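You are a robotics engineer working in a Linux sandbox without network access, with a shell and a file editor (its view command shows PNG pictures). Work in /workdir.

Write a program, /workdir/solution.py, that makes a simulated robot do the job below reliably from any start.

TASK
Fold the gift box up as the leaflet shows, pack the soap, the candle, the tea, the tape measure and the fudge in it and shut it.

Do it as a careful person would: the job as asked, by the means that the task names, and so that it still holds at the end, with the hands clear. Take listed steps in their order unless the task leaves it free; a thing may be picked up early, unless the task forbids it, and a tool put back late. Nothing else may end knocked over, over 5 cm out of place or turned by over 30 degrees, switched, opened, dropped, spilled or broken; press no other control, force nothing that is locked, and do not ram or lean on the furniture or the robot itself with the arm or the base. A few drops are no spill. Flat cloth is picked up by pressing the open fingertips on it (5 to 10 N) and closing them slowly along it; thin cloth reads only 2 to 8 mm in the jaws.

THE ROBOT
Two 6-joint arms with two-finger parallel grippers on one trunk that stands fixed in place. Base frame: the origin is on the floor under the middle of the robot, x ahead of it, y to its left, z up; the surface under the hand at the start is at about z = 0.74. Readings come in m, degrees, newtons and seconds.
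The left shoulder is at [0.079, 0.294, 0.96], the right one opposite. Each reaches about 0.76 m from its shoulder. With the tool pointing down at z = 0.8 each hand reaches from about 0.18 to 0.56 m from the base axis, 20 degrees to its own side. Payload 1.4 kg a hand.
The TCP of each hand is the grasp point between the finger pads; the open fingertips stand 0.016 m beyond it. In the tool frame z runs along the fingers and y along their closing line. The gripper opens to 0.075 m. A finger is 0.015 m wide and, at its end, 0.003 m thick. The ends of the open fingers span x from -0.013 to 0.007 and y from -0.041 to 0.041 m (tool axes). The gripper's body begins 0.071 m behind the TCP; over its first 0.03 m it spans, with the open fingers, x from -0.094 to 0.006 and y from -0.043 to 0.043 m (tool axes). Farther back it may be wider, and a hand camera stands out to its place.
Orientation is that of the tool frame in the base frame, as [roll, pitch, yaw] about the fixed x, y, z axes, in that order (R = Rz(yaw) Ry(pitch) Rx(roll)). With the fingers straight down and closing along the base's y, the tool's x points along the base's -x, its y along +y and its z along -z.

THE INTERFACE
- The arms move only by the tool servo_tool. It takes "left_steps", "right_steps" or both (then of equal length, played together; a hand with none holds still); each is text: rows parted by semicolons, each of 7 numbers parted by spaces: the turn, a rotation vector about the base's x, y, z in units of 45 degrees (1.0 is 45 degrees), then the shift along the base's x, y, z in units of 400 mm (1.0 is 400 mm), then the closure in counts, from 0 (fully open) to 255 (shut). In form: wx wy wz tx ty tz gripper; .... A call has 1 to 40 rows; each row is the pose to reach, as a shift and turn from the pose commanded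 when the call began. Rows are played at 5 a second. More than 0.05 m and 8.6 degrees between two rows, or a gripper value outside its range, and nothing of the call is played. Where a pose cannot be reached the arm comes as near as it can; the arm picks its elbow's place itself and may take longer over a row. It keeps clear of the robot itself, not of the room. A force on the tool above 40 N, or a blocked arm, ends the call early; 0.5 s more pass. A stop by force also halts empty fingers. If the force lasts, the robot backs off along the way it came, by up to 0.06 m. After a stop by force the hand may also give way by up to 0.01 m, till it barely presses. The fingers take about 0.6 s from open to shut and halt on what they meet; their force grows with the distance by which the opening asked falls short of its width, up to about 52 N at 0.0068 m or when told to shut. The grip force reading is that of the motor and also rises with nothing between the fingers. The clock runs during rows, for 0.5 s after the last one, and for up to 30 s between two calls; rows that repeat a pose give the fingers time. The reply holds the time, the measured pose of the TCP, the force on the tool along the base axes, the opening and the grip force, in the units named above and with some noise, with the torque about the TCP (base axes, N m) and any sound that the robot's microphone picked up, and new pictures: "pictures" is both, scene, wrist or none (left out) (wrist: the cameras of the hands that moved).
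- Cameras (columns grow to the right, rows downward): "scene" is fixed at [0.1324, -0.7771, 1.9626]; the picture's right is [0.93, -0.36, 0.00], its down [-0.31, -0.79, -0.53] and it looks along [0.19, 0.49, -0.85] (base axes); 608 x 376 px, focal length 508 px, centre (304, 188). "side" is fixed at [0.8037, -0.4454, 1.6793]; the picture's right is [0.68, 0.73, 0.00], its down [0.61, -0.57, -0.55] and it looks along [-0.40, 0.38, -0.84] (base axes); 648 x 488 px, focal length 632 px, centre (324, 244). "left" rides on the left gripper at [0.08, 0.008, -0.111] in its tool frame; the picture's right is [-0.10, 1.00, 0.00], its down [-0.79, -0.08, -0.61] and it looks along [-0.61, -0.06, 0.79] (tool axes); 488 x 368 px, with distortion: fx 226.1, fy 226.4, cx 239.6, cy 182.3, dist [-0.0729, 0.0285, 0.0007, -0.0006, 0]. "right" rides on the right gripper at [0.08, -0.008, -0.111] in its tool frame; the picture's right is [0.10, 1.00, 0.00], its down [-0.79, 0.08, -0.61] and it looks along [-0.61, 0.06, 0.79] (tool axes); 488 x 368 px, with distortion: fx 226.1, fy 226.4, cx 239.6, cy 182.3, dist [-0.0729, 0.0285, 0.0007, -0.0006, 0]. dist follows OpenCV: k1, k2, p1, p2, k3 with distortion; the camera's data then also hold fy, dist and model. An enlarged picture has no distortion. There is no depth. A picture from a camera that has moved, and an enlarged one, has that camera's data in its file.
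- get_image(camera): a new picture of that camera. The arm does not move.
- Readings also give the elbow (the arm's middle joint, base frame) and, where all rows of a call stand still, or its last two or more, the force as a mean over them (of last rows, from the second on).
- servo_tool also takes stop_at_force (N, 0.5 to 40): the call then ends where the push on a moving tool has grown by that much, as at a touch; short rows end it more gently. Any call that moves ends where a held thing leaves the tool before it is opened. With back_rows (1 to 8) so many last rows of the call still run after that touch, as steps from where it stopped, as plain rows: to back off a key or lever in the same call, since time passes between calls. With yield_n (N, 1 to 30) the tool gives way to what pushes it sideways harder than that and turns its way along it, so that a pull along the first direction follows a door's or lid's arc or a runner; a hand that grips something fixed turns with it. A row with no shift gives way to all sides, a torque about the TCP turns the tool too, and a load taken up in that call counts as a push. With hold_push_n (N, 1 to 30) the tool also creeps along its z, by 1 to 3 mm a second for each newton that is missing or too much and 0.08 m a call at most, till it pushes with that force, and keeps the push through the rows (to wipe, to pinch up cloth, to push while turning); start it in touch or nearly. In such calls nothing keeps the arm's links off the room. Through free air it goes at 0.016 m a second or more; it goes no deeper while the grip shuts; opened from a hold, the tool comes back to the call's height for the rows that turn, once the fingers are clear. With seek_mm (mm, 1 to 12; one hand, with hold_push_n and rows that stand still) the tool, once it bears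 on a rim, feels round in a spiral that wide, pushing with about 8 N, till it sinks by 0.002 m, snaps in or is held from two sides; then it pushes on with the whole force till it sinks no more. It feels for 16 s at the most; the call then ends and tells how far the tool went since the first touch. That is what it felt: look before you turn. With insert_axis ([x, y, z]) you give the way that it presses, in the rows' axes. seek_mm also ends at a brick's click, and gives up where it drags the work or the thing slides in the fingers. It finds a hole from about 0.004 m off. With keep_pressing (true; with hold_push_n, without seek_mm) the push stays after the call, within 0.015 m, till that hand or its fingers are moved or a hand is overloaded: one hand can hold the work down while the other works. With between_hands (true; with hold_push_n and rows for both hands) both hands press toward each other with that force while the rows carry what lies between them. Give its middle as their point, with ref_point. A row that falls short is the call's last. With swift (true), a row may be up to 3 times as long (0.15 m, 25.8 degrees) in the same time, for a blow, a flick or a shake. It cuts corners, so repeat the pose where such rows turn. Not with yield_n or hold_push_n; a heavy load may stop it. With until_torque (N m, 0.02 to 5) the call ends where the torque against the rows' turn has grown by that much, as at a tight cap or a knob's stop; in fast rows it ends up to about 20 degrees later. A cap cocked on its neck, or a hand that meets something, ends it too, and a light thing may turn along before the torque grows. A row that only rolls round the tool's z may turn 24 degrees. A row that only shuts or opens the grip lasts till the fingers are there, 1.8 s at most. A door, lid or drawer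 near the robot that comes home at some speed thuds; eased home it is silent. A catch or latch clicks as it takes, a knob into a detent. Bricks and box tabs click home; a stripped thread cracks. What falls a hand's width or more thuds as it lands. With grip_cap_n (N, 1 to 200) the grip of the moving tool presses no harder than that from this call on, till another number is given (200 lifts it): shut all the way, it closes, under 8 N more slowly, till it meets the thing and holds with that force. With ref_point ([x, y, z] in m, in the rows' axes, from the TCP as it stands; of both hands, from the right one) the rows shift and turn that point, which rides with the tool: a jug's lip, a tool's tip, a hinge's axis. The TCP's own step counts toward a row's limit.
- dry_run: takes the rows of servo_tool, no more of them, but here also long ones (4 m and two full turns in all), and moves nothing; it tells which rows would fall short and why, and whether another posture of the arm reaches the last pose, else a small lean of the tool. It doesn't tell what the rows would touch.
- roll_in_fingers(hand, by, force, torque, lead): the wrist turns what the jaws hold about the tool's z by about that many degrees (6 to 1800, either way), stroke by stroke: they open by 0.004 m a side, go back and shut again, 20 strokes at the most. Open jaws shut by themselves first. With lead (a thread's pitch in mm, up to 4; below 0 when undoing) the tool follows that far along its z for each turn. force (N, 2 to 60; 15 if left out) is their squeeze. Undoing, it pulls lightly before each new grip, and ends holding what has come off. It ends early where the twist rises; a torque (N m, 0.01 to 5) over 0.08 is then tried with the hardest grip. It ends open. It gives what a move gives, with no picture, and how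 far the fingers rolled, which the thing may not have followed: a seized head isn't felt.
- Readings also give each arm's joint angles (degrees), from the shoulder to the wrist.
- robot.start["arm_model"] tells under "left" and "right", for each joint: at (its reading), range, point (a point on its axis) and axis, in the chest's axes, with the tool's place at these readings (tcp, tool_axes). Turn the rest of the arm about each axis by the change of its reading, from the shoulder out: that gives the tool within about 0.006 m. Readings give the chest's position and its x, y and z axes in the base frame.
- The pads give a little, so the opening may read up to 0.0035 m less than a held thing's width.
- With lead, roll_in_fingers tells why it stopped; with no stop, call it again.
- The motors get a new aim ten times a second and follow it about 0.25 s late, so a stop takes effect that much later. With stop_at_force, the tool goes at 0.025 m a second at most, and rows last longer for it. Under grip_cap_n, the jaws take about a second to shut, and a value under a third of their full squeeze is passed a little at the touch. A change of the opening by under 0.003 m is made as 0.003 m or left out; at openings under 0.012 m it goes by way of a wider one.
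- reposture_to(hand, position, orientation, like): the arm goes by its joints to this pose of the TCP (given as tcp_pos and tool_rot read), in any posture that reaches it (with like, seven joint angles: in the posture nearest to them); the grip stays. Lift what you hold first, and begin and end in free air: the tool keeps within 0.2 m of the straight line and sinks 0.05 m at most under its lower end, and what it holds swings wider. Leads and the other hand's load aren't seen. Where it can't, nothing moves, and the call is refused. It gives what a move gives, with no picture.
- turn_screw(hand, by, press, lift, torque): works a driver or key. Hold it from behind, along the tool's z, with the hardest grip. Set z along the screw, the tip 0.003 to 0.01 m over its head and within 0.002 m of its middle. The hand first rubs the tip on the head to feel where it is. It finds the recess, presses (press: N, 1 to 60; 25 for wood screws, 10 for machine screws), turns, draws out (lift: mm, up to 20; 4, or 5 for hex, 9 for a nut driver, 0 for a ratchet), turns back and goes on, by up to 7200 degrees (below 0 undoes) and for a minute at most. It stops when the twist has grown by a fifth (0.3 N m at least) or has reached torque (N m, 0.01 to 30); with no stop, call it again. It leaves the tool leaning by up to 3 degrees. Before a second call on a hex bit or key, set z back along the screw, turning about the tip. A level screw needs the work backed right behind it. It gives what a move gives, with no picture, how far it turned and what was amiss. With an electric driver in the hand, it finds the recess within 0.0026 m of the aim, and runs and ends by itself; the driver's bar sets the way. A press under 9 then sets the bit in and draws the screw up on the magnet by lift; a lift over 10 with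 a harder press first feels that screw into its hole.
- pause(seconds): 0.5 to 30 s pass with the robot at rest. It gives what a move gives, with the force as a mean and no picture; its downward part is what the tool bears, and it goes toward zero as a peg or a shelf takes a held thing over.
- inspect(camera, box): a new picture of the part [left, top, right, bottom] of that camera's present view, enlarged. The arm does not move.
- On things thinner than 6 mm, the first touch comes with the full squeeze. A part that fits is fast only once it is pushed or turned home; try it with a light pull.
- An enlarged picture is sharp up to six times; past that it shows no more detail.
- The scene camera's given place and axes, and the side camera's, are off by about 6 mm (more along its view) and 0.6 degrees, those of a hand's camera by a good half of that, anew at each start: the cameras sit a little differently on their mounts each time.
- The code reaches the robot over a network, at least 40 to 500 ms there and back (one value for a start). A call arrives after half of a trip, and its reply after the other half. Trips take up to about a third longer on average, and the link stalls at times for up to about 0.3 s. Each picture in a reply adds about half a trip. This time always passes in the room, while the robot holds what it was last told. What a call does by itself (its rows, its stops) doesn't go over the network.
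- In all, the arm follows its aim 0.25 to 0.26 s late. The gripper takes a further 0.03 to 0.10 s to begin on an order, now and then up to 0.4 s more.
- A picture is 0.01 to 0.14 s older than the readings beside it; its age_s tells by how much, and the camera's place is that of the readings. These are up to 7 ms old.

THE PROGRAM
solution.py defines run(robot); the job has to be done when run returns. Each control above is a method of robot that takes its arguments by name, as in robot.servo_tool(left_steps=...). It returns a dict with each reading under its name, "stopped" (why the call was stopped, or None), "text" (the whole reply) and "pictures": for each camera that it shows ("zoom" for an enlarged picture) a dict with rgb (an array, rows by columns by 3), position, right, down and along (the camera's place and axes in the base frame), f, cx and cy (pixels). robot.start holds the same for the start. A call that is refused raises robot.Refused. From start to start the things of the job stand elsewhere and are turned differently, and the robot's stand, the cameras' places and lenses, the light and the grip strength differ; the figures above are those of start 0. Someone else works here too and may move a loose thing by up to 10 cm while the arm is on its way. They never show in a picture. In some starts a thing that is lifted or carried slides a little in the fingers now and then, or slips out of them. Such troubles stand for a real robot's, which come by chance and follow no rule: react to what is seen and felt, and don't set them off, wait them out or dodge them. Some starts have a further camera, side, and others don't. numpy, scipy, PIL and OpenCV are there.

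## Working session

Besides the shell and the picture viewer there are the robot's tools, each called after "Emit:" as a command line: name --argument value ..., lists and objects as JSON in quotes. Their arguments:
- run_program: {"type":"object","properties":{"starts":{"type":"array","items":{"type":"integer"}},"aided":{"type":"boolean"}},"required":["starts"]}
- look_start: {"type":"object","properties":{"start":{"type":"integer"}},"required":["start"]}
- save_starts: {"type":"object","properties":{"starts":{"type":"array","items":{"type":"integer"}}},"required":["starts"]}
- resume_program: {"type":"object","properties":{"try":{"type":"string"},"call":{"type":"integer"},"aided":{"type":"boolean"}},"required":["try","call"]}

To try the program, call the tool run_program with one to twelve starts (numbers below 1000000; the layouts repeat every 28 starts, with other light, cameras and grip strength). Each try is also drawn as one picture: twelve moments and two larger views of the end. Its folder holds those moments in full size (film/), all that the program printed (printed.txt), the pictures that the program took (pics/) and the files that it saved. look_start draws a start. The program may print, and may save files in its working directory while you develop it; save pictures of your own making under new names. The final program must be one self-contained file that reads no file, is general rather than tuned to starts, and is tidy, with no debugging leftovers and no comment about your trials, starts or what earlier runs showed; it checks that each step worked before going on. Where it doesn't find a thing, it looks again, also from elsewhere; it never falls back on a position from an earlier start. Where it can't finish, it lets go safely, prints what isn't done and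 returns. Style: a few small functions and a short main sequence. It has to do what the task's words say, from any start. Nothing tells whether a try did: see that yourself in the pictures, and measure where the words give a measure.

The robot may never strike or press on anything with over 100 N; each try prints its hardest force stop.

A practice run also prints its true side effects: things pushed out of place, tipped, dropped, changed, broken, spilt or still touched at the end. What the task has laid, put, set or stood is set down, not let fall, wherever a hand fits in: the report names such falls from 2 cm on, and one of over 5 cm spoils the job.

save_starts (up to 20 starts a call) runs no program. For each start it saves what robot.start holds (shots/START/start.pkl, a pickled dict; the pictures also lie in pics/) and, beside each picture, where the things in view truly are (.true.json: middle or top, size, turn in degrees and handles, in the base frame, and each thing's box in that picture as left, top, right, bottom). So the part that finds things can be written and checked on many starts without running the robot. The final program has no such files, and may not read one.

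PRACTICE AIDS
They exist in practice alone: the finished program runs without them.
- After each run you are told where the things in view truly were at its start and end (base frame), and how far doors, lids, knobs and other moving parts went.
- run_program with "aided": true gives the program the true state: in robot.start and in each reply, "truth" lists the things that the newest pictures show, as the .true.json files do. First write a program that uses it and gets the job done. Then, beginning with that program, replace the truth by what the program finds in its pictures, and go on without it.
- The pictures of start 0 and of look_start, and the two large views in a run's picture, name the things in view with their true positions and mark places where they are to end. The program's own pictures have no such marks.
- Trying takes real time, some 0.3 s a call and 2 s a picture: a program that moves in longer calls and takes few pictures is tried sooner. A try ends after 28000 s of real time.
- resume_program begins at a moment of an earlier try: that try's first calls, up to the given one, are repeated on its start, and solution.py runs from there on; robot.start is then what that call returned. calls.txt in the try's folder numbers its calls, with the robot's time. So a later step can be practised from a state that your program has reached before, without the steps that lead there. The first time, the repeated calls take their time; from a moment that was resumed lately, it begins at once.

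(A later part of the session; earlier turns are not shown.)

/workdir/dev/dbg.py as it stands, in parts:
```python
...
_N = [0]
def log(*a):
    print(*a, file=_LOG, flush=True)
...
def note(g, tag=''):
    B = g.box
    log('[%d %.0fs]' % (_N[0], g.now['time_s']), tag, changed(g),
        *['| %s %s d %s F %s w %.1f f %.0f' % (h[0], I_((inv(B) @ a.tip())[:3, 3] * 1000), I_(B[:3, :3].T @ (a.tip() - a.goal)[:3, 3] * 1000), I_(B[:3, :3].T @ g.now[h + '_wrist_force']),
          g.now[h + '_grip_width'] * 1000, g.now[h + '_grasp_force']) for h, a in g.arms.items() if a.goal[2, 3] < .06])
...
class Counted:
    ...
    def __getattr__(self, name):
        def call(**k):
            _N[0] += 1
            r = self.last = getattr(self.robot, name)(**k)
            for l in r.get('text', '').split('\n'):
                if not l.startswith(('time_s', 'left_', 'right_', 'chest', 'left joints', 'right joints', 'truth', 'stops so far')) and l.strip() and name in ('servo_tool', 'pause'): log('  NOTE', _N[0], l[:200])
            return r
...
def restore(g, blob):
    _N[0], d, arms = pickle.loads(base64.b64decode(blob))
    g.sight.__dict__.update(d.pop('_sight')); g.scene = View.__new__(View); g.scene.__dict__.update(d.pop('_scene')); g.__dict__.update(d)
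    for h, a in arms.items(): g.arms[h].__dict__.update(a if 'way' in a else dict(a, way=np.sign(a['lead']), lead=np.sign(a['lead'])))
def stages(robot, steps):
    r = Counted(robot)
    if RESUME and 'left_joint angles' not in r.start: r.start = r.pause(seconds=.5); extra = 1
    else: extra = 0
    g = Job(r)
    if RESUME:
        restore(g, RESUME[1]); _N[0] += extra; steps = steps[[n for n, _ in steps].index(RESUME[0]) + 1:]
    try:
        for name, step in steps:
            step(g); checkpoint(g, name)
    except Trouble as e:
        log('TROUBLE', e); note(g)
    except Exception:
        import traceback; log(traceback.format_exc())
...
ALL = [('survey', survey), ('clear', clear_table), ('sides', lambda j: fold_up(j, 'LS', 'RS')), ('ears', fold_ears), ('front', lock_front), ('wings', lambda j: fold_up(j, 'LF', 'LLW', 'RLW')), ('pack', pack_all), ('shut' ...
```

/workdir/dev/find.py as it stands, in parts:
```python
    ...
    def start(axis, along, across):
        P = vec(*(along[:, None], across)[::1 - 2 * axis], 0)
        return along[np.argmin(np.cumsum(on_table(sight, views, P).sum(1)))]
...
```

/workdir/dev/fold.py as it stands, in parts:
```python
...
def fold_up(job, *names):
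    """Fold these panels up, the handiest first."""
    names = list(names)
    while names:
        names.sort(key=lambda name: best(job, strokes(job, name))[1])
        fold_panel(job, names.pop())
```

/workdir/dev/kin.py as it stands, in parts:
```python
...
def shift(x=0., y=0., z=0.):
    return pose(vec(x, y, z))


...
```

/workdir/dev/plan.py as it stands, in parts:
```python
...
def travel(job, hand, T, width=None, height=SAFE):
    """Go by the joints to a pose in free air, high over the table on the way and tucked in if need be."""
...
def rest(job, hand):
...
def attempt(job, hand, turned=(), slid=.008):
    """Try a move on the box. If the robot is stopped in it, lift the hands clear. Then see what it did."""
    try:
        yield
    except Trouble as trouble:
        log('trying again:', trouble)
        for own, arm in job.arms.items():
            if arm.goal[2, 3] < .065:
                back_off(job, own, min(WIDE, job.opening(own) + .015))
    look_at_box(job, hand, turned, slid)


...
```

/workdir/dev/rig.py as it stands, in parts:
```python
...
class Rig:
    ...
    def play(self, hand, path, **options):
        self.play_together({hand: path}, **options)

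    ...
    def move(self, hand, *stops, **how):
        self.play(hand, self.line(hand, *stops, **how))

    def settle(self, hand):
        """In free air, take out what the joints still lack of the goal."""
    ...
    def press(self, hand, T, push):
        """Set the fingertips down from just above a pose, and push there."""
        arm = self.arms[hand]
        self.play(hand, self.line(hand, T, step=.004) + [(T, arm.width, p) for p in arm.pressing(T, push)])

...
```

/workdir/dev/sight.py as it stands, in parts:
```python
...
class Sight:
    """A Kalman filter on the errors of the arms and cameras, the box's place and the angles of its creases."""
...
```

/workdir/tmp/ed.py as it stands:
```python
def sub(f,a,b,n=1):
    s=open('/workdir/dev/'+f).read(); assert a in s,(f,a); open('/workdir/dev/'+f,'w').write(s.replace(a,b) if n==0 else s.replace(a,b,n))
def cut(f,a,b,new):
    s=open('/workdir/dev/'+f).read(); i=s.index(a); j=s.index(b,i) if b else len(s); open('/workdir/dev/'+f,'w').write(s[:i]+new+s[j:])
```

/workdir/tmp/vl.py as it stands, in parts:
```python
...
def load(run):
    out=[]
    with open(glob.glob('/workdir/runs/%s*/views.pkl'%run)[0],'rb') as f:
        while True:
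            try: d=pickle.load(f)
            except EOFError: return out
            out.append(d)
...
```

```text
truly, at the end (base frame, m): gift box middle [0.478, -0.014, 0.741], turned 149.0 degrees; soap middle [0.453, 0.557, 0.75], turned 30.0 degrees; gift box inside top [0.477, -0.016, 0.743], turned 149.0 degrees; candle middle [0.356, 0.556, 0.75], turned -78.0 degrees; tea middle [0.423, 0.461, 0.75], turned 5.0 degrees; tape measure middle [0.448, -0.501, 0.749], turned -30.0 degrees; fudge middle [0.359, -0.503, 0.75], turned -30.0 degrees; gift box right side middle [0.383, 0.043, 0.747], turned to 12.9 degrees (shut 90.0, open 0.0); gift box right back ear middle [0.324, -0.056, 0.747], turned to 0.3 degrees (shut 90.0, open 0.0); gift box back wall middle [0.418, -0.114, 0.742], turned to 0.1 degrees (shut 90.0, open 0.0); gift box right front ear middle [0.444, 0.143, 0.747], turned to 0.0 degrees (shut 90.0, open 0.0); gift box right lid wing middle [0.272, -0.16, 0.742], turned to 0.2 degrees (shut 90.0, open 0.0); gift box front wall middle [0.538, 0.085, 0.742], turned to 0.2 degrees (shut 90.0, open 0.0); gift box lid middle [0.36, -0.209, 0.742], turned to -0.1 degrees (shut 90.0, open 0.0); gift box left side middle [0.573, -0.072, 0.742], turned to 0.3 degrees (shut 90.0, open 0.0); gift box left back ear middle [0.513, -0.171, 0.742], turned to 0.2 degrees (shut 90.0, open 0.0)
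truly, parts that move: gift box lid flap turns from 90 (shut) to 0 (open) degrees: 0 at the start, 0 to 0.3 on the way, 0.3 at the end; gift box left lid wing turns from 90 (shut) to 0 (open) degrees: 0 at the start, 0 to 0.4 on the way, 0.4 at the end; gift box right front ear turns from 90 (shut) to 0 (open) degrees: -0 at the start, -0 to -0 on the way, 0 at the end; gift box lid turns from 90 (shut) to 0 (open) degrees: 0 at the start, -0.2 to 0 on the way, -0.1 at the end; gift box right side turns from 90 (shut) to 0 (open) degrees: 0 at the start, 0 to 34.7 on the way, 12.9 at the end; gift box front wall turns from 90 (shut) to 0 (open) degrees: -0 at the start, -0 to 0.2 on the way, 0.2 at the end; gift box wall top turns from 90 (shut) to 0 (open) degrees: -0 at the start, -0 to -0 on the way, 0 at the end; gift box inner wall turns from 90 (shut) to 0 (open) degrees: 0 at the start, 0 to 0 on the way, 0 at the end

start 7: the program ran to its end; ended at 247 s after 119 calls; force stops 0; side effects: none; picture: runs/069_start7/film.png
truly, at the start (base frame, m): gift box middle [0.442, 0.101, 0.741], turned -4.0 degrees; soap middle [0.36, 0.45, 0.75], turned 153.0 degrees; gift box inside top [0.443, 0.103, 0.743], turned -4.0 degrees; candle middle [0.269, 0.243, 0.75], turned -145.0 degrees; tea middle [0.62, 0.418, 0.75], turned 2.0 degrees; tape measure middle [0.436, -0.398, 0.749], turned 7.0 degrees; fudge middle [0.495, -0.316, 0.75], turned -62.0 degrees; gift box left back ear middle [0.341, 0.225, 0.741], turned to 0.0 degrees (shut 90.0, open 0.0); gift box left side middle [0.332, 0.11, 0.741], turned to 0.0 degrees (shut 90.0, open 0.0); gift box back wall middle [0.452, 0.217, 0.741], turned to -0.0 degrees (shut 90.0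, open 0.0); gift box left lid wing middle [0.36, 0.339, 0.741], turned to 0.0 degrees (shut 90.0, open 0.0); gift box lid middle [0.46, 0.327, 0.741], turned to 0.0 degrees (shut 90.0, open 0.0); gift box left front ear middle [0.323, -0.008, 0.741], turned to -0.0 degrees (shut 90.0, open 0.0); gift box right back ear middle [0.562, 0.208, 0.741], turned to 0.0 degrees (shut 90.0, open 0.0); gift box front wall middle [0.433, -0.015, 0.741], turned to -0.0 degrees (shut 90.0, open 0.0); gift box right side middle [0.553, 0.092, 0.741], turned to 0.0 degrees (shut 90.0, open 0.0)
truly, at the end (base frame, m): gift box middle [0.445, 0.1, 0.741], turned -4.0 degrees; soap middle [0.275, 0.562, 0.75], turned -119.0 degrees; gift box inside top [0.445, 0.102, 0.743], turned -4.0 degrees; candle middle [0.487, 0.568, 0.75], turned -71.0 degrees; tea middle [0.38, 0.564, 0.75], turned 31.0 degrees; tape measure middle [0.277, -0.518, 0.749], turned -59.0 degrees; fudge middle [0.367, -0.519, 0.75], turned -30.0 degrees; gift box left side middle [0.334, 0.109, 0.745], turned to 8.4 degrees (shut 90.0, open 0.0); gift box left back ear middle [0.343, 0.224, 0.745], turned to 0.1 degrees (shut 90.0, open 0.0); gift box back wall middle [0.453, 0.216, 0.742], turned to 0.1 degrees (shut 90.0, open 0.0); gift box left front ear middle [0.326, -0.009, 0.745], turned to -0.0 degrees (shut 90.0, open 0.0); gift box front wall middle [0.436, -0.016, 0.742], turned to 0.5 degrees (shut 90.0, open 0.0); gift box wall top middle [0.434, -0.043, 0.742], turned to -0.0 degrees (shut 90.0, open 0.0); gift box right side middle [0.555, 0.092, 0.741], turned to -0.0 degrees (shut 90.0, open 0.0); gift box inner wall middle [0.432, -0.071, 0.742], turned to -0.0 degrees (shut 90.0, open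 0.0); gift box left lid wing middle [0.361, 0.338, 0.742], turned to 0.0 degrees (shut 90.0, open 0.0)
truly, parts that move: gift box left back ear turns from 90 (shut) to 0 (open) degrees: 0 at the start, 0 to 0.1 on the way, 0.1 at the end; gift box left side turns from 90 (shut) to 0 (open) degrees: 0 at the start, 0 to 8.4 on the way, 8.4 at the end; gift box back wall turns from 90 (shut) to 0 (open) degrees: -0 at the start, -0 to 0.2 on the way, 0.1 at the end; gift box left lid wing turns from 90 (shut) to 0 (open) degrees: 0 at the start, 0 to 0 on the way, 0 at the end; gift box lid turns from 90 (shut) to 0 (open) degrees: 0 at the start, 0 to 0 on the way, 0 at the end; gift box left front ear turns from 90 (shut) to 0 (open) degrees: -0 at the start, -0 to -0 on the way, -0 at the end; gift box right back ear turns from 90 (shut) to 0 (open) degrees: 0 at the start, 0 to 0 on the way, 0 at the end; gift box front wall turns from 90 (shut) to 0 (open) degrees: -0 at the start, -0 to 0.5 on the way, 0.5 at the end

start 8: the program ran to its end; ended at 245 s after 109 calls; force stops 1, the hardest at 40 N; side effects: none; picture: runs/069_start8/film.png
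truly, at the start (base frame, m): gift box middle [0.424, 0.001, 0.741], turned -173.0 degrees; soap middle [0.319, 0.248, 0.75], turned 177.0 degrees; gift box inside top [0.424, -0.001, 0.743], turned -173.0 degrees; candle middle [0.412, 0.268, 0.75], turned 73.0 degrees; tea middle [0.542, 0.242, 0.75], turned -84.0 degrees; tape measure middle [0.35, -0.38, 0.749], turned 42.0 degrees; fudge middle [0.391, -0.501, 0.75], turned 57.0 degrees; gift box right lid wing middle [0.353, -0.241, 0.741], turned to 0.0 degrees (shut 90.0, open 0.0); gift box right back ear middle [0.329, -0.128, 0.741], turned to 0.0 degrees (shut 90.0, open 0.0); gift box lid middle [0.453, -0.224, 0.741], turned to 0.0 degrees (shut 90.0, open 0.0); gift box back wall middle [0.439, -0.114, 0.741], turned to -0.0 degrees (shut 90.0, open 0.0); gift box right side middle [0.313, -0.013, 0.741], turned to 0.0 degrees (shut 90.0, open 0.0); gift box lid flap middle [0.467, -0.33, 0.741], turned to 0.0 degrees (shut 90.0, open 0.0); gift box left lid wing middle [0.554, -0.214, 0.741], turned to 0.0 degrees (shut 90.0, open 0.0); gift box left back ear middle [0.549, -0.099, 0.741], turned to 0.0 degrees (shut 90.0, open 0.0); gift box left side middle [0.534, 0.016, 0.741], turned to 0.0 degrees (shut 90.0, open 0.0)
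truly, at the end (base frame, m): gift box middle [0.427, 0.001, 0.741], turned -173.0 degrees; soap middle [0.414, 0.559, 0.75], turned -150.0 degrees; gift box inside top [0.427, -0.001, 0.743], turned -173.0 degrees; candle middle [0.307, 0.559, 0.75], turned 4.0 degrees; tea middle [0.34, 0.47, 0.75], turned 31.0 degrees; tape measure middle [0.474, -0.552, 0.749], turned 151.0 degrees; fudge middle [0.391, -0.501, 0.75], turned 57.0 degrees; gift box right side middle [0.317, -0.013, 0.742], turned to 1.3 degrees (shut 90.0, open 0.0); gift box right front ear middle [0.302, 0.103, 0.742], turned to 0.4 degrees (shut 90.0, open 0.0); gift box right back ear middle [0.332, -0.128, 0.742], turned to 0.0 degrees (shut 90.0, open 0.0); gift box front wall middle [0.412, 0.116, 0.742], turned to 0.4 degrees (shut 90.0, open 0.0); gift box back wall middle [0.442, -0.114, 0.742], turned to 0.0 degrees (shut 90.0, open 0.0); gift box wall top middle [0.408, 0.144, 0.742], turned to -0.0 degrees (shut 90.0, open 0.0); gift box inner wall middle [0.405, 0.171, 0.742], turned to -0.0 degrees (shut 90.0, open 0.0); gift box left side middle [0.537, 0.015, 0.742], turned to 0.0 degrees (shut 90.0, open 0.0); gift box right lid wing middle [0.356, -0.241, 0.742], turned to 0.0 degrees (shut 90.0, open 0.0)
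truly, parts that move: gift box right lid wing turns from 90 (shut) to 0 (open) degrees: 0 at the start, 0 to 0 on the way, 0 at the end; gift box right back ear turns from 90 (shut) to 0 (open) degrees: 0 at the start, 0 to 0 on the way, 0 at the end; gift box lid turns from 90 (shut) to 0 (open) degrees: 0 at the start, 0 to 0 on the way, 0 at the end; gift box back wall turns from 90 (shut) to 0 (open) degrees: -0 at the start, -0 to -0 on the way, 0 at the end; gift box right side turns from 90 (shut) to 0 (open) degrees: 0 at the start, 0 to 1.3 on the way, 1.3 at the end; gift box lid flap turns from 90 (shut) to 0 (open) degrees: 0 at the start, 0 to 0 on the way, 0 at the end; gift box left lid wing turns from 90 (shut) to 0 (open) degrees: 0 at the start, 0 to 0 on the way, 0 at the end; gift box left back ear turns from 90 (shut) to 0 (open) degrees: 0 at the start, 0 to 0 on the way, 0 at the end

start 9: the program ran to its end; ended at 230 s after 118 calls; force stops 1, the hardest at 40 N; side effects: none; picture: runs/069_start9/film.png
truly, at the start (base frame, m): gift box middle [0.444, 0.094, 0.741], turned -162.0 degrees; soap middle [0.428, 0.338, 0.75], turned -156.0 degrees; gift box inside top [0.445, 0.092, 0.743], turned -162.0 degrees; candle middle [0.647, 0.34, 0.75], turned -106.0 degrees; tea middle [0.467, 0.443, 0.75], turned -174.0 degrees; tape measure middle [0.32, -0.241, 0.749], turned -99.0 degrees; fudge middle [0.573, -0.307, 0.75], turned 162.0 degrees; gift box right back ear middle [0.375, -0.051, 0.741], turned to 0.0 degrees (shut 90.0, open 0.0); gift box right side middle [0.339, 0.059, 0.741], turned to 0.0 degrees (shut 90.0, open 0.0); gift box right lid wing middle [0.42, -0.157, 0.741], turned to 0.0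 degrees (shut 90.0, open 0.0); gift box right front ear middle [0.302, 0.17, 0.741], turned to -0.0 degrees (shut 90.0, open 0.0); gift box back wall middle [0.481, -0.017, 0.741], turned to -0.0 degrees (shut 90.0, open 0.0); gift box lid middle [0.515, -0.122, 0.741], turned to 0.0 degrees (shut 90.0, open 0.0); gift box front wall middle [0.408, 0.204, 0.741], turned to -0.0 degrees (shut 90.0, open 0.0); gift box wall top middle [0.399, 0.231, 0.741], turned to -0.0 degrees (shut 90.0, open 0.0); gift box inner wall middle [0.391, 0.257, 0.741], turned to 0.0 degrees (shut 90.0, open 0.0)
truly, at the end (base frame, m): gift box middle [0.447, 0.094, 0.741], turned -162.0 degrees; soap middle [0.342, 0.461, 0.75], turned -150.0 degrees; gift box inside top [0.447, 0.092, 0.743], turned -162.0 degrees; candle middle [0.426, 0.548, 0.75], turned -16.0 degrees; tea middle [0.319, 0.553, 0.75], turned -120.0 degrees; tape measure middle [0.409, -0.561, 0.749], turned 150.0 degrees; fudge middle [0.31, -0.564, 0.75], turned 119.0 degrees; gift box right side middle [0.341, 0.059, 0.742], turned to 1.1 degrees (shut 90.0, open 0.0); gift box right front ear middle [0.305, 0.171, 0.742], turned to 0.0 degrees (shut 90.0, open 0.0); gift box right back ear middle [0.377, -0.051, 0.742], turned to 0.1 degrees (shut 90.0, open 0.0); gift box front wall middle [0.411, 0.204, 0.742], turned to 0.2 degrees (shut 90.0, open 0.0); gift box wall top middle [0.402, 0.231, 0.742], turned to -0.0 degrees (shut 90.0, open 0.0); gift box back wall middle [0.483, -0.017, 0.742], turned to 0.0 degrees (shut 90.0, open 0.0); gift box inner wall middle [0.393, 0.257, 0.742], turned to -0.0 degrees (shut 90.0, open 0.0); gift box left side middle [0.552, 0.128, 0.741], turned to -0.0 degrees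 (shut 90.0, open 0.0); gift box right lid wing middle [0.422, -0.157, 0.742], turned to 0.2 degrees (shut 90.0, open 0.0)
truly, parts that move: gift box right back ear turns from 90 (shut) to 0 (open) degrees: 0 at the start, 0 to 0.1 on the way, 0.1 at the end; gift box right side turns from 90 (shut) to 0 (open) degrees: 0 at the start, 0 to 1.1 on the way, 1.1 at the end; gift box right lid wing turns from 90 (shut) to 0 (open) degrees: 0 at the start, 0 to 0.2 on the way, 0.2 at the end; gift box right front ear turns from 90 (shut) to 0 (open) degrees: -0 at the start, -0 to -0 on the way, 0 at the end; gift box back wall turns from 90 (shut) to 0 (open) degrees: -0 at the start, -0 to 0.1 on the way, 0 at the end; gift box lid turns from 90 (shut) to 0 (open) degrees: 0 at the start, 0 to 0 on the way, 0 at the end; gift box front wall turns from 90 (shut) to 0 (open) degrees: -0 at the start, -0 to 0.2 on the way, 0.2 at the end; gift box wall top turns from 90 (shut) to 0 (open) degrees: -0 at the start, -0 to -0 on the way, -0 at the end

start 10: the program ran to its end; ended at 291 s after 119 calls; force stops 1, the hardest at 40 N; side effects: none; picture: runs/069_start10/film.png
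truly, at the start (base frame, m): gift box middle [0.531, 0.075, 0.741], turned 153.0 degrees; soap middle [0.416, 0.338, 0.75], turned 52.0 degrees; gift box inside top [0.53, 0.073, 0.743], turned 153.0 degrees; candle middle [0.667, 0.327, 0.75], turned -81.0 degrees; tea middle [0.563, 0.348, 0.75], turned -1.0 degrees; tape measure middle [0.517, -0.313, 0.749], turned -168.0 degrees; fudge middle [0.736, -0.309, 0.75], turned 160.0 degrees; gift box right lid wing middle [0.335, -0.083, 0.741], turned to 0.0 degrees (shut 90.0, open 0.0); gift box lid middle [0.426, -0.127, 0.741], turned to 0.0 degrees (shut 90.0, open 0.0); gift box right side middle [0.432, 0.126, 0.741], turned to 0.0 degrees (shut 90.0, open 0.0); gift box lid flap middle [0.377, -0.221, 0.741], turned to 0.0 degrees (shut 90.0, open 0.0); gift box right front ear middle [0.486, 0.23, 0.741], turned to -0.0 degrees (shut 90.0, open 0.0); gift box right back ear middle [0.379, 0.023, 0.741], turned to 0.0 degrees (shut 90.0, open 0.0); gift box back wall middle [0.477, -0.028, 0.741], turned to -0.0 degrees (shut 90.0, open 0.0); gift box left lid wing middle [0.514, -0.176, 0.741], turned to 0.0 degrees (shut 90.0, open 0.0); gift box front wall middle [0.584, 0.178, 0.741], turned to -0.0 degrees (shut 90.0, open 0.0)
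truly, at the end (base frame, m): gift box middle [0.525, 0.093, 0.742], turned 169.0 degrees; soap middle [0.515, 0.56, 0.75], turned 30.0 degrees; gift box inside top [0.525, 0.092, 0.743], turned 169.0 degrees; candle middle [0.431, 0.466, 0.75], turned -104.0 degrees; tea middle [0.405, 0.556, 0.75], turned 30.0 degrees; tape measure middle [0.398, -0.561, 0.749], turned -31.0 degrees; fudge middle [0.495, -0.563, 0.75], turned 149.0 degrees; gift box lid middle [0.481, -0.13, 0.741], turned to 0.0 degrees (shut 90.0, open 0.0); gift box right lid wing middle [0.381, -0.113, 0.742], turned to 0.6 degrees (shut 90.0, open 0.0); gift box back wall middle [0.503, -0.021, 0.741], turned to -0.0 degrees (shut 90.0, open 0.0); gift box front wall middle [0.548, 0.207, 0.742], turned to 0.0 degrees (shut 90.0, open 0.0); gift box right side middle [0.416, 0.115, 0.742], turned to 0.2 degrees (shut 90.0, open 0.0); gift box right back ear middle [0.394, 0.002, 0.742], turned to 0.2 degrees (shut 90.0, open 0.0); gift box wall top middle [0.554, 0.235, 0.742], turned to -0.0 degrees (shut 90.0, open 0.0); gift box right front ear middle [0.44, 0.23, 0.742], turned to 0.0 degrees (shut 90.0, open 0.0); gift box inner wall middle [0.559, 0.262, 0.742], turned to -0.0 degrees (shut 90.0, open 0.0)
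truly, parts that move: gift box right lid wing turns from 90 (shut) to 0 (open) degrees: 0 at the start, 0 to 0.6 on the way, 0.6 at the end; gift box lid turns from 90 (shut) to 0 (open) degrees: 0 at the start, 0 to 0 on the way, 0 at the end; gift box right side turns from 90 (shut) to 0 (open) degrees: 0 at the start, 0 to 0.2 on the way, 0.2 at the end; gift box lid flap turns from 90 (shut) to 0 (open) degrees: 0 at the start, 0 to 0 on the way, 0 at the end; gift box right front ear turns from 90 (shut) to 0 (open) degrees: -0 at the start, -0 to -0 on the way, 0 at the end; gift box right back ear turns from 90 (shut) to 0 (open) degrees: 0 at the start, 0 to 0.2 on the way, 0.2 at the end; gift box back wall turns from 90 (shut) to 0 (open) degrees: -0 at the start, -0 to -0 on the way, -0 at the end; gift box left lid wing turns from 90 (shut) to 0 (open) degrees: 0 at the start, 0 to 0.4 on the way, 0.4 at the end

start 12: the program ran to its end; ended at 229 s after 107 calls; force stops 1, the hardest at 40 N; side effects: none; picture: runs/069_start12/film.png
truly, at the start (base frame, m): gift box middle [0.378, 0.173, 0.741], turned 176.0 degrees; soap middle [0.385, 0.411, 0.75], turned -7.0 degrees; gift box inside top [0.378, 0.171, 0.743], turned 176.0 degrees; candle middle [0.35, 0.537, 0.75], turned -155.0 degrees; tea middle [0.618, 0.366, 0.75], turned -90.0 degrees; tape measure middle [0.419, -0.335, 0.749], turned 119.0 degrees; fudge middle [0.597, -0.349, 0.75], turned 56.0 degrees; gift box right front ear middle [0.276, 0.299, 0.741], turned to -0.0 degrees (shut 90.0, open 0.0); gift box right lid wing middle [0.26, -0.049, 0.741], turned to 0.0 degrees (shut 90.0, open 0.0); gift box right back ear middle [0.258, 0.066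, 0.741], turned to 0.0 degrees (shut 90.0, open 0.0); gift box front wall middle [0.386, 0.289, 0.741], turned to -0.0 degrees (shut 90.0, open 0.0); gift box wall top middle [0.388, 0.317, 0.741], turned to -0.0 degrees (shut 90.0, open 0.0); gift box inner wall middle [0.39, 0.344, 0.741], turned to 0.0 degrees (shut 90.0, open 0.0); gift box lid middle [0.361, -0.054, 0.741], turned to 0.0 degrees (shut 90.0, open 0.0); gift box back wall middle [0.369, 0.057, 0.741], turned to -0.0 degrees (shut 90.0, open 0.0); gift box right side middle [0.267, 0.181, 0.741], turned to 0.0 degrees (shut 90.0, open 0.0)
truly, at the end (base frame, m): gift box middle [0.376, 0.172, 0.741], turned 176.0 degrees; soap middle [0.457, 0.548, 0.75], turned 29.0 degrees; gift box inside top [0.376, 0.17, 0.743], turned 176.0 degrees; candle middle [0.35, 0.537, 0.75], turned -155.0 degrees; tea middle [0.273, 0.472, 0.75], turned 88.0 degrees; tape measure middle [0.364, -0.51, 0.749], turned 148.0 degrees; fudge middle [0.266, -0.504, 0.75], turned -91.0 degrees; gift box left side middle [0.486, 0.164, 0.747], turned to 12.9 degrees (shut 90.0, open 0.0); gift box left back ear middle [0.478, 0.049, 0.747], turned to 0.1 degrees (shut 90.0, open 0.0); gift box left front ear middle [0.494, 0.282, 0.747], turned to 0.0 degrees (shut 90.0, open 0.0); gift box back wall middle [0.368, 0.056, 0.742], turned to 0.0 degrees (shut 90.0, open 0.0); gift box front wall middle [0.384, 0.288, 0.742], turned to 0.2 degrees (shut 90.0, open 0.0); gift box wall top middle [0.386, 0.316, 0.742], turned to -0.0 degrees (shut 90.0, open 0.0); gift box inner wall middle [0.388, 0.343, 0.742], turned to -0.0 degrees (shut 90.0, open 0.0); gift box right side middle [0.265, 0.18, 0.742], turned to 0.0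 degrees (shut 90.0, open 0.0); leaflet middle [0.678, 0.028, 0.873], turned -96.0 degrees
truly, parts that move: gift box right front ear turns from 90 (shut) to 0 (open) degrees: -0 at the start, -0 to -0 on the way, -0 at the end; gift box right lid wing turns from 90 (shut) to 0 (open) degrees: 0 at the start, 0 to 0 on the way, 0 at the end; gift box right back ear turns from 90 (shut) to 0 (open) degrees: 0 at the start, 0 to 0 on the way, 0 at the end; gift box front wall turns from 90 (shut) to 0 (open) degrees: -0 at the start, -0 to 0.2 on the way, 0.2 at the end; gift box wall top turns from 90 (shut) to 0 (open) degrees: -0 at the start, -0 to -0 on the way, -0 at the end; gift box inner wall turns from 90 (shut) to 0 (open) degrees: 0 at the start, 0 to 0 on the way, -0 at the end; gift box lid turns from 90 (shut) to 0 (open) degrees: 0 at the start, 0 to 0 on the way, 0 at the end; gift box back wall turns from 90 (shut) to 0 (open) degrees: -0 at the start, -0 to 0.3 on the way, 0 at the end
```

```bash
cd /workdir; tail -8 runs/069_start0/out.txt | cut -c1-170; for s in 2 4 5 8 9 10 12; do echo "-- $s"; grep -v '^  cal\|^  tips\|^  found' runs/069_start$s/out.txt | grep -A2 -B2 'NOTE\|trying\|TROUBLE' | cut -c1-190 | head -14; done; grep -h '^ *[A-Za-z]*Error' runs/069*/out.txt | sort | uniq -c
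```

```text
  File "solution.py", line 873, in attempt
    look_at_box(job, hand, turned, slid)
    ~~~~~~~~~~~^^^^^^^^^^^^^^^^^^^^^^^^^
  File "solution.py", line 1964, in look_at_box
    if n != 'WT' and (n in turned or abs(e) > 3 or abs(a - _A.get(n, 0)) > 2): s += ' %s=%.1f(%+.1f)%s' % (n, a, e, '!' * bad); _A[n] = a
                                                                                                                    ~~~~^~~~~
TypeError: can't multiply sequence by non-int of type 'numpy.bool'

-- 2
-- 4
CHECKPOINT clear 123
[128 289s] pressed RS inside 12 to 39 lean 29  | l 110,-2,6 d -2,-2,4 F 0,0,28 w 75.0 f 0
  NOTE 129 stopped in row 3 (left hand): the force on the tool passed its limit at 40 N (the readings are from after the stop); the commanded pose is now the measured one
trying again: stopped in row 3 (left hand): the force on the tool passed its limit at 40 N (the readings are from after the stop); the commanded pose is now the measured one
Traceback (most recent call last):
  File "solution.py", line 867, in attempt
-- 5
[134 281s] tea moved -138,16,77 err 8,157,-8 z 764
draw tea score -3.8 -80,5,0 0.016 30 -100
TROUBLE the tea is out of reach
[134 281s]  
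-- 8
CHECKPOINT clear 100
[105 241s] pressed RS inside 12 to 38 lean 28  | l 112,-3,3 d -0,-3,0 F -1,-0,27 w 74.9 f 0
  NOTE 106 stopped in row 3 (left hand): the force on the tool passed its limit at 40 N (the readings are from after the stop); the commanded pose is now the measured one
trying again: stopped in row 3 (left hand): the force on the tool passed its limit at 40 N (the readings are from after the stop); the commanded pose is now the measured one
Traceback (most recent call last):
  File "solution.py", line 867, in attempt
-- 9
CHECKPOINT clear 108
[114 225s] pressed RS inside 12 to 39 lean 29  | l 115,-8,4 d 3,-8,1 F 0,0,26 w 74.7 f 0
  NOTE 115 stopped in row 6 (left hand): the force on the tool passed its limit at 40 N (the readings are from after the stop); the commanded pose is now the measured one
trying again: stopped in row 6 (left hand): the force on the tool passed its limit at 40 N (the readings are from after the stop); the commanded pose is now the measured one
Traceback (most recent call last):
  File "solution.py", line 867, in attempt
-- 10
spot [0.452 0.091] -132 score 12.0 (here -99.0)
drag 11/11 by 0,-45 40,171
  NOTE 115 stopped in row 19 (right hand): the force on the tool passed its limit at 40 N (the readings are from after the stop); the commanded pose is now the measured one
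trying again: stopped in row 19 (right hand): the force on the tool passed its limit at 40 N (the readings are from after the stop); the commanded pose is now the measured one
Traceback (most recent call last):
  File "solution.py", line 867, in attempt
-- 12
[102 215s] pressed LS inside 12 to 41 lean 30  | l -104,-6,5 d 8,-6,3 F 2,-0,27 w 75.0 f 0
[103 223s] closed  | l -103,-6,6 d 9,-6,4 F 0,0,28 w 65.1 f 15
  NOTE 104 stopped in row 14 (left hand): the force on the tool passed its limit at 40 N (the readings are from after the stop); the commanded pose is now the measured one
trying again: stopped in row 14 (left hand): the force on the tool passed its limit at 40 N (the readings are from after the stop); the commanded pose is now the measured one
Traceback (most recent call last):
  File "solution.py", line 867, in attempt
     10 TypeError: can't multiply sequence by non-int of type 'numpy.bool'
```

```bash
cd /workdir && sed -i "s/'!' \* bad/'!' * int(bad)/" dev/dbg.py; grep -v '^  cal\|^  tips' runs/069_start5/out.txt | tail -12 | cut -c1-170; echo; for s in 0 2 3 6 7; do grep -A4 'CHECKPOINT clear' runs/069_start$s/out.txt | cut -c1-150| grep -v CHECK; done; sed -n '104,107p' runs/069_start8/calls.txt | cut -c1-300; grep -h 'draw\|on top' runs/069*/out.txt | cut -c1-150
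```

```text
  sees 0.55
[115 247s] tea moved 32,62,-1 err 19,18,-2 z 764
draw tea score 9.7 -75,27,0 0.016 46 -100
  sees 0.51
  found tea 749,260 -0 fit 0.52
[130 272s] tea moved -16,-0,-83 err 3,18,-85 z 764
park tea left -6.1 405,470
  sees 0.85
[134 281s] tea moved -138,16,77 err 8,157,-8 z 764
draw tea score -3.8 -80,5,0 0.016 30 -100
TROUBLE the tea is out of reach
[134 281s]  

[113 287s] pressed LS inside 12 to 38 lean 28  | l -110,-47,5 d 2,-2,3 F -0,-1,28 w 75.0 f 0
[114 295s] closed  | l -105,-47,5 d 7,-2,3 F 1,-1,28 w 61.5 f 15
[115 300s] top LS=7.6 | l -104,-44,23 d -4,1,5 F -4,1,11 w 42.8 f 0
Traceback (most recent call last):
spot [ 0.507 -0.072] 148 score 7.0 (here -99.0)
drag 11/11 by 45,-117 -40,226
[129 261s 0.4] look moved -3,-6,-0 fits 348/2 err 2,1,0.2
[135 278s] pressed RS inside 12 to 41 lean 30  | r 109,49,4 d -3,4,1 F 1,2,28 w 74.6 f 0
[99 239s] pressed LS inside 12 to 38 lean 28  | l -112,-47,4 d 0,-2,2 F -0,-0,23 w 74.6 f 0
[100 246s] closed  | l -104,-48,4 d 8,-3,2 F 2,-0,25 w 59.2 f 12
[101 251s] top LS=7.2 | l -102,-45,21 d -1,0,2 F -3,0,12 w 42.6 f 0
Traceback (most recent call last):
spot [ 0.467 -0.022] 148 score 12.0 (here 4.6)
drag 11/11 by 0,-45 -40,271
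[119 243s 0.6] look moved 8,-10,1 fits 297/1 err 2,-0,-0.3
[125 260s] pressed RS inside 12 to 39 lean 29  | r 114,46,3 d 2,1,1 F 1,0,26 w 74.8 f 0
[113 231s] pressed LS inside 12 to 39 lean 29  | l -118,5,4 d -6,5,1 F -3,3,30 w 74.6 f 0
[114 238s] closed  | l -110,5,3 d 2,5,0 F 0,3,28 w 53.8 f 14
[115 242s] top LS=7.9 | l -107,1,21 d -7,1,3 F -5,1,23 w 42.9 f 0
Traceback (most recent call last):
104 238.0 s servo_tool
105 240.8 s servo_tool
106 242.0 s servo_tool
107 244.9 s servo_tool
draw fudge score 12.3 -80,2,0 0.009999999999999998 38 -100
[98 198s] on top  | r -358,306,23 d -4,-2,3 F 0,0,7 w 0.0 f 39
[99 202s] drawn  | r -280,336,24 d 1,-4,4 F -3,-2,3 w 0.0 f 39
draw soap score 11.0 -79,-11,0 0.014499999999999999 30 -100
[101 236s] on top  | l -378,-149,25 d -5,2,5 F 3,-1,8 w 0.0 f 40
[102 239s] drawn  | l -305,-181,26 d -6,0,6 F -3,1,4 w 0.0 f 41
draw tea score 6.4 -76,25,0 0.016 54 -100
[98 220s] on top  | l 158,420,24 d 4,3,4 F -6,-1,5 w 0.0 f 44
[99 224s] drawn  | l 65,418,7 d -9,-2,-13 F 4,0,1 w 0.0 f 44
draw tea score 6.2 -76,25,0 0.016 50 -100
[110 240s] on top  | l 150,419,24 d 5,3,4 F -2,-0,6 w 0.0 f 39
[111 243s] drawn  | l 59,416,6 d -6,-2,-14 F 4,1,2 w 0.0 f 39
draw tea score 9.7 -75,27,0 0.016 46 -100
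draw tea score -3.8 -80,5,0 0.016 30 -100
```

View /workdir/runs/069_start5/film.png

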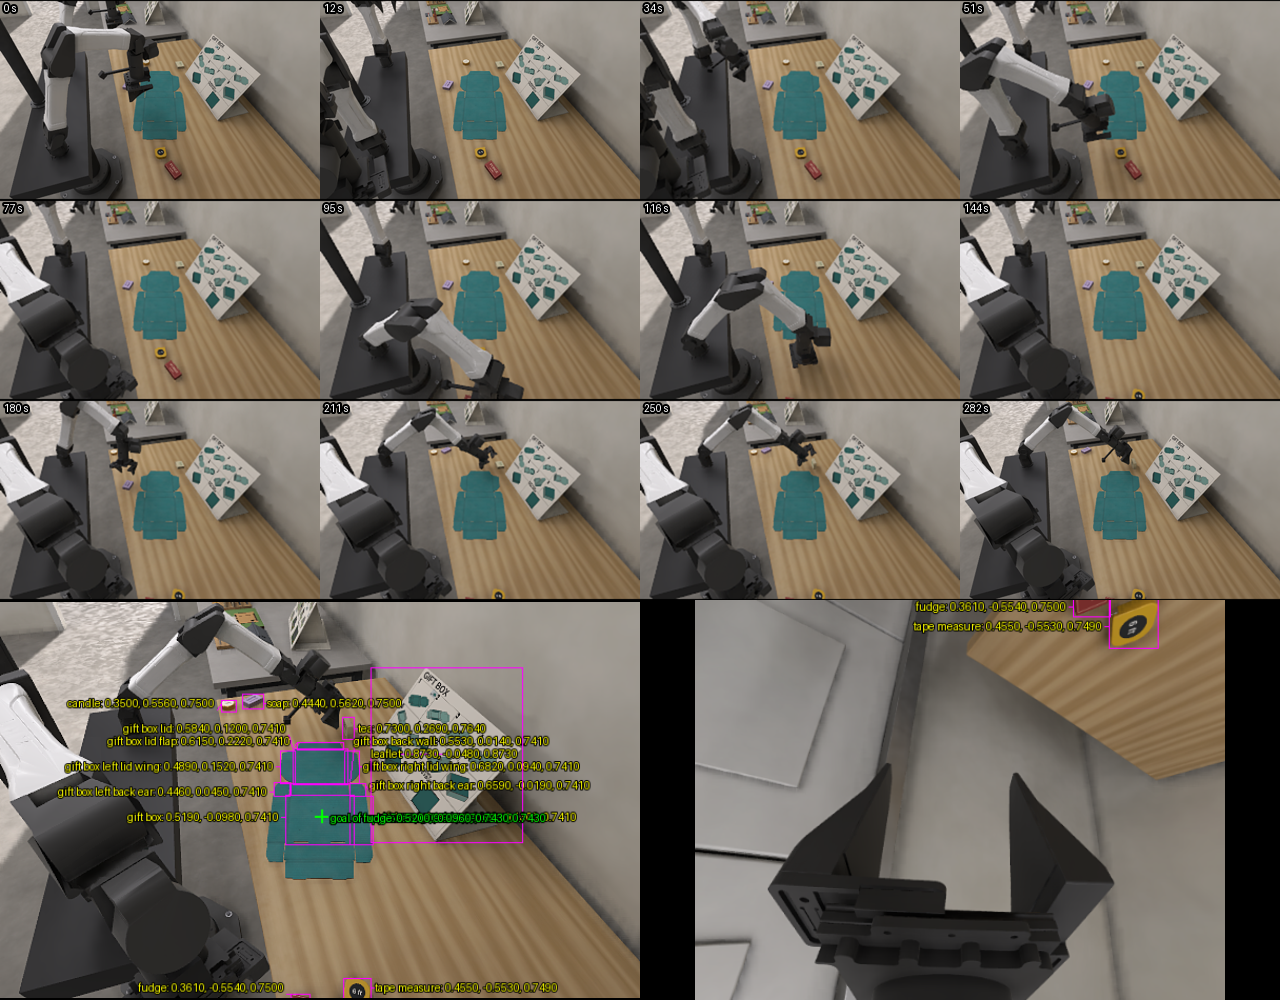

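```bash
cd /workdir && cat > mk.py <<'E'
"""mk.py [RUN:CALL_OR_STAGE[:STAGE_DONE] ...]"""
import sys, glob, base64, pickle, re
parts = open('/workdir/parts.txt').read().split()
src = ''.join(open('/workdir/' + p).read() for p in parts)
res = {}
for a in sys.argv[1:]:
    a = a.split(':')
    f = glob.glob('/workdir/runs/%s*/cp_%s.pkl' % (a[0], a[1]))[0]
    b = open(f, 'rb').read(); n = pickle.loads(b)[0]
    t = [float(l.split()[1]) for l in open(f.rsplit('/', 1)[0] + '/calls.txt') if l.split()[0] == str(n)][0]
    res[t] = (a[-1], base64.b64encode(b).decode())
    print('resume', f.split('/')[3], 'call', n, 't', t)
open('/workdir/solution.py', 'w').write(src + '\nRESUME = %r\n' % (res,))
E
python3 - <<'E'
exec(open('/workdir/tmp/ed.py').read())
sub('dbg.py',"""        restore(g, RESUME[1]); _N[0] += extra; steps = steps[[n for n, _ in steps].index(RESUME[0]) + 1:]""",
"""        done, blob = RESUME[min(RESUME, key=lambda t: abs(t + .7 * extra - r.start['time_s']))]
        restore(g, blob); _N[0] += extra; steps = steps[[n for n, _ in steps].index(done) + 1:]""")
sub('dbg.py',"log('  NOTE', _N[0], l[:200])","log('  NOTE', _N[0], l.replace('the force on the tool passed its limit', 'LIMIT').replace('(the readings are from after the stop); the commanded pose is now the measured one', '')[:160], *[r[h + '_wrist_force'] for h in SIDE if r['stopped']])")
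sub('dbg.py',"log('TROUBLE', e); note(g)","log('TROUBLE', e)")
sub('plan.py',"log('trying again:', trouble)","log('trying again:', str(trouble)[:60])")
E
cat > tmp/e.py <<'E'


def exp(job):
    global make_stroke
    def make_stroke(job, name, way):
        hand, stroke, B = way.hand, way.stroke, job.box
        first, last = stroke.steps[0], stroke.steps[-1]
        rows = [stroke.row(B, *step) for step in stroke.steps]
        T, _, push = stroke.row(B, first[0], -1 * stroke.flat, WIDE)
        rest(job, OTHER[hand])
        travel(job, hand, shift(z=.07) @ T, WIDE, height=.06)
        job.move(hand, shift(z=.009) @ T, step=.012)
        job.settle(hand)
        job.press(hand, T, push)
        log(np.degrees(job.arms[hand].q), (inv(B) @ T)[:3, :3].round(2), push)
        note(job, 'pressed')
        for k in range(2):
            job.play(hand, [(T, WIDE, push)] * 2); note(job, 'still')
        for width in np.r_[np.linspace(WIDE, rows[0][1], 5), [rows[0][1] - .014] * 2]:
            job.play(hand, [(T, width, push)], grip_cap_n=18); note(job, 'closing'); log('    ', job.now[hand + '_wrist_torque'], np.degrees(job.arms[hand].q - job.arms[hand].aim))
        raise KeyError
    fold_up(job, 'LS', 'RS')


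def run(robot):
    stages(robot, ALL[:2] + [('x', exp)])
E
python3 mk.py 069_start8:clear 069_start9:clear
```

```text
resume 069_start8 call 100 t 228.4
resume 069_start9 call 108 t 208.4
```

Emit:
resume_program --try "069_start8" --call 100 --aided true

```text
start 8: the program crashed; ended at 229 s after 0 calls; force stops 0; side effects: none; picture: runs/070_start8/film.png
truly, at the start (base frame, m): gift box middle [0.424, 0.001, 0.741], turned -173.0 degrees; soap middle [0.319, 0.248, 0.75], turned 177.0 degrees; gift box inside top [0.424, -0.001, 0.743], turned -173.0 degrees; candle middle [0.412, 0.268, 0.75], turned 73.0 degrees; tea middle [0.542, 0.242, 0.75], turned -84.0 degrees; tape measure middle [0.35, -0.38, 0.749], turned 42.0 degrees; fudge middle [0.391, -0.501, 0.75], turned 57.0 degrees; gift box right lid wing middle [0.353, -0.241, 0.741], turned to 0.0 degrees (shut 90.0, open 0.0); gift box right back ear middle [0.329, -0.128, 0.741], turned to 0.0 degrees (shut 90.0, open 0.0); gift box lid middle [0.453, -0.224, 0.741], turned to 0.0 degrees (shut 90.0, open 0.0); gift box back wall middle [0.439, -0.114, 0.741], turned to -0.0 degrees (shut 90.0, open 0.0); gift box right side middle [0.313, -0.013, 0.741], turned to 0.0 degrees (shut 90.0, open 0.0); gift box lid flap middle [0.467, -0.33, 0.741], turned to 0.0 degrees (shut 90.0, open 0.0); gift box left lid wing middle [0.554, -0.214, 0.741], turned to 0.0 degrees (shut 90.0, open 0.0); gift box left back ear middle [0.549, -0.099, 0.741], turned to 0.0 degrees (shut 90.0, open 0.0); gift box left side middle [0.534, 0.016, 0.741], turned to 0.0 degrees (shut 90.0, open 0.0)
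truly, at the end (base frame, m): gift box middle [0.424, 0.001, 0.741], turned -173.0 degrees; soap middle [0.414, 0.559, 0.75], turned -150.0 degrees; gift box inside top [0.424, -0.001, 0.743], turned -173.0 degrees; candle middle [0.307, 0.559, 0.75], turned 4.0 degrees; tea middle [0.34, 0.47, 0.75], turned 31.0 degrees; tape measure middle [0.474, -0.552, 0.749], turned 151.0 degrees; fudge middle [0.391, -0.501, 0.75], turned 57.0 degrees; gift box inner wall middle [0.401, 0.171, 0.741], turned to 0.0 degrees (shut 90.0, open 0.0); gift box wall top middle [0.405, 0.144, 0.741], turned to -0.0 degrees (shut 90.0, open 0.0); gift box front wall middle [0.408, 0.116, 0.741], turned to -0.0 degrees (shut 90.0, open 0.0); gift box right front ear middle [0.298, 0.103, 0.741], turned to -0.0 degrees (shut 90.0, open 0.0); gift box left front ear middle [0.518, 0.132, 0.741], turned to -0.0 degrees (shut 90.0, open 0.0); gift box lid flap middle [0.467, -0.33, 0.741], turned to 0.0 degrees (shut 90.0, open 0.0)
truly, parts that move: gift box right lid wing turns from 90 (shut) to 0 (open) degrees: 0 at the start, 0 to 0 on the way, 0 at the end; gift box right back ear turns from 90 (shut) to 0 (open) degrees: 0 at the start, 0 to 0 on the way, 0 at the end; gift box lid turns from 90 (shut) to 0 (open) degrees: 0 at the start, 0 to 0 on the way, 0 at the end; gift box back wall turns from 90 (shut) to 0 (open) degrees: -0 at the start, -0 to -0 on the way, -0 at the end; gift box right side turns from 90 (shut) to 0 (open) degrees: 0 at the start, 0 to 0 on the way, 0 at the end; gift box lid flap turns from 90 (shut) to 0 (open) degrees: 0 at the start, 0 to 0 on the way, 0 at the end; gift box left lid wing turns from 90 (shut) to 0 (open) degrees: 0 at the start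, 0 to 0 on the way, 0 at the end; gift box left back ear turns from 90 (shut) to 0 (open) degrees: 0 at the start, 0 to 0 on the way, 0 at the end
Traceback (most recent call last):
  File "solution.py", line 2003, in run
    stages(robot, ALL[:2] + [('x', exp)])
    ~~~~~~^^^^^^^^^^^^^^^^^^^^^^^^^^^^^^^
  File "solution.py", line 1923, in stages
    g = Job(r)
  File "solution.py", line 1840, in __init__
    self.sight, self.gains = Sight(robot.start), {}
                             ~~~~~^^^^^^^^^^^^^
  File "solution.py", line 520, in __init__
    self.mounts = {hand: inv(fk(hand, joints(hand, start))) @ camera_pose(start['pictures'][hand]) for hand in SIDE}
                                                                          ~~~~~~~~~~~~~~~~~^^^^^^
KeyError: 'right'
```

Emit:
resume_program --try "069_start9" --call 108 --aided true

```text
start 9: the program crashed; ended at 209 s after 0 calls; force stops 0; side effects: none; picture: runs/071_start9/film.png
truly, at the start (base frame, m): gift box middle [0.444, 0.094, 0.741], turned -162.0 degrees; soap middle [0.428, 0.338, 0.75], turned -156.0 degrees; gift box inside top [0.445, 0.092, 0.743], turned -162.0 degrees; candle middle [0.647, 0.34, 0.75], turned -106.0 degrees; tea middle [0.467, 0.443, 0.75], turned -174.0 degrees; tape measure middle [0.32, -0.241, 0.749], turned -99.0 degrees; fudge middle [0.573, -0.307, 0.75], turned 162.0 degrees; gift box right back ear middle [0.375, -0.051, 0.741], turned to 0.0 degrees (shut 90.0, open 0.0); gift box right side middle [0.339, 0.059, 0.741], turned to 0.0 degrees (shut 90.0, open 0.0); gift box right lid wing middle [0.42, -0.157, 0.741], turned to 0.0 degrees (shut 90.0, open 0.0); gift box right front ear middle [0.302, 0.17, 0.741],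 turned to -0.0 degrees (shut 90.0, open 0.0); gift box back wall middle [0.481, -0.017, 0.741], turned to -0.0 degrees (shut 90.0, open 0.0); gift box lid middle [0.515, -0.122, 0.741], turned to 0.0 degrees (shut 90.0, open 0.0); gift box front wall middle [0.408, 0.204, 0.741], turned to -0.0 degrees (shut 90.0, open 0.0); gift box wall top middle [0.399, 0.231, 0.741], turned to -0.0 degrees (shut 90.0, open 0.0); gift box inner wall middle [0.391, 0.257, 0.741], turned to 0.0 degrees (shut 90.0, open 0.0)
truly, at the end (base frame, m): gift box middle [0.444, 0.094, 0.741], turned -162.0 degrees; soap middle [0.342, 0.461, 0.75], turned -150.0 degrees; gift box inside top [0.445, 0.092, 0.743], turned -162.0 degrees; candle middle [0.426, 0.548, 0.75], turned -16.0 degrees; tea middle [0.319, 0.553, 0.75], turned -120.0 degrees; tape measure middle [0.409, -0.561, 0.749], turned 150.0 degrees; fudge middle [0.31, -0.564, 0.75], turned 119.0 degrees; gift box lid flap middle [0.549, -0.223, 0.741], turned to 0.0 degrees (shut 90.0, open 0.0); gift box right lid wing middle [0.42, -0.157, 0.741], turned to 0.0 degrees (shut 90.0, open 0.0)
truly, parts that move: gift box right back ear turns from 90 (shut) to 0 (open) degrees: 0 at the start, 0 to 0 on the way, 0 at the end; gift box right side turns from 90 (shut) to 0 (open) degrees: 0 at the start, 0 to 0 on the way, 0 at the end; gift box right lid wing turns from 90 (shut) to 0 (open) degrees: 0 at the start, 0 to 0 on the way, 0 at the end; gift box right front ear turns from 90 (shut) to 0 (open) degrees: -0 at the start, -0 to -0 on the way, -0 at the end; gift box back wall turns from 90 (shut) to 0 (open) degrees: -0 at the start, -0 to -0 on the way, -0 at the end; gift box lid turns from 90 (shut) to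 0 (open) degrees: 0 at the start, 0 to 0 on the way, 0 at the end; gift box front wall turns from 90 (shut) to 0 (open) degrees: -0 at the start, -0 to -0 on the way, -0 at the end; gift box wall top turns from 90 (shut) to 0 (open) degrees: -0 at the start, -0 to -0 on the way, -0 at the end
Traceback (most recent call last):
  File "solution.py", line 2003, in run
    stages(robot, ALL[:2] + [('x', exp)])
    ~~~~~~^^^^^^^^^^^^^^^^^^^^^^^^^^^^^^^
  File "solution.py", line 1923, in stages
    g = Job(r)
  File "solution.py", line 1840, in __init__
    self.sight, self.gains = Sight(robot.start), {}
                             ~~~~~^^^^^^^^^^^^^
  File "solution.py", line 520, in __init__
    self.mounts = {hand: inv(fk(hand, joints(hand, start))) @ camera_pose(start['pictures'][hand]) for hand in SIDE}
                                                                          ~~~~~~~~~~~~~~~~~^^^^^^
KeyError: 'right'
```

```bash
cd /workdir; ls runs | tail -3; for d in $(ls -d runs/* | tail -2); do grep -v '^  File\|^    [a-z~^]' $d/out.txt | cut -c1-170; done
```

```text
069_start9
070_start8
071_start9
```

```bash
cd /workdir && python3 - <<'E'
exec(open('/workdir/tmp/ed.py').read())
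sub('dbg.py',"""    g = Job(r)
    if RESUME:
""","""    if not RESUME: g = Job(r)
    else:
        g = Job.__new__(Job); Rig.__init__(g, r); g.sight = Sight.__new__(Sight)
""")
E
python3 mk.py 069_start8:clear 069_start9:clear
cat > tmp/smoke.py <<'E'
"""runs solution.py's run() against a dummy robot to catch plain errors"""
import os, sys, pickle, glob, numpy as np, cv2
os.makedirs('/tmp/smoke', exist_ok=True); os.chdir('/tmp/smoke')
ns = {}; exec(compile(open('/workdir/solution.py').read(), 'solution.py', 'exec'), ns)
S = pickle.load(open('/workdir/shots/2/start.pkl', 'rb'))
class R:
    class Refused(Exception): pass
    def __init__(s): s.start = dict(S, time_s=next(iter(ns['RESUME']), 0), pictures={} if ns['RESUME'] else S['pictures']); s.n = 0
    def __getattr__(s, name):
        def call(**k):
            s.n += 1
            if s.n > int(sys.argv[1]): raise SystemExit
            return dict(S, text='', stopped=None, truth=[], pictures=dict(S['pictures'], zoom=S['pictures']['scene']))
        return call
try: ns['run'](R())
except SystemExit: pass
print(open('out.txt').read()[-int(sys.argv[2]) if len(sys.argv) > 2 else -600:])
E
python3 tmp/smoke.py 15
```

```text
resume 069_start8 call 100 t 228.4
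resume 069_start9 call 108 t 208.4
    [-0.01, 0.01, -0.02] [ 99.1027 -37.3959  -8.4989  57.3073   9.7412 -17.4022]
Traceback (most recent call last):
  File "solution.py", line 1930, in stages
    step(g); checkpoint(g, name)
    ~~~~^^^
  File "solution.py", line 2000, in exp
    fold_up(job, 'LS', 'RS')
    ~~~~~~~^^^^^^^^^^^^^^^^^
  File "solution.py", line 1357, in fold_up
    fold_panel(job, names.pop())
    ~~~~~~~~~~^^^^^^^^^^^^^^^^^^
  File "solution.py", line 1348, in fold_panel
    make_stroke(job, name, way)
    ~~~~~~~~~~~^^^^^^^^^^^^^^^^
  File "solution.py", line 1999, in make_stroke
    raise KeyError
KeyError
```

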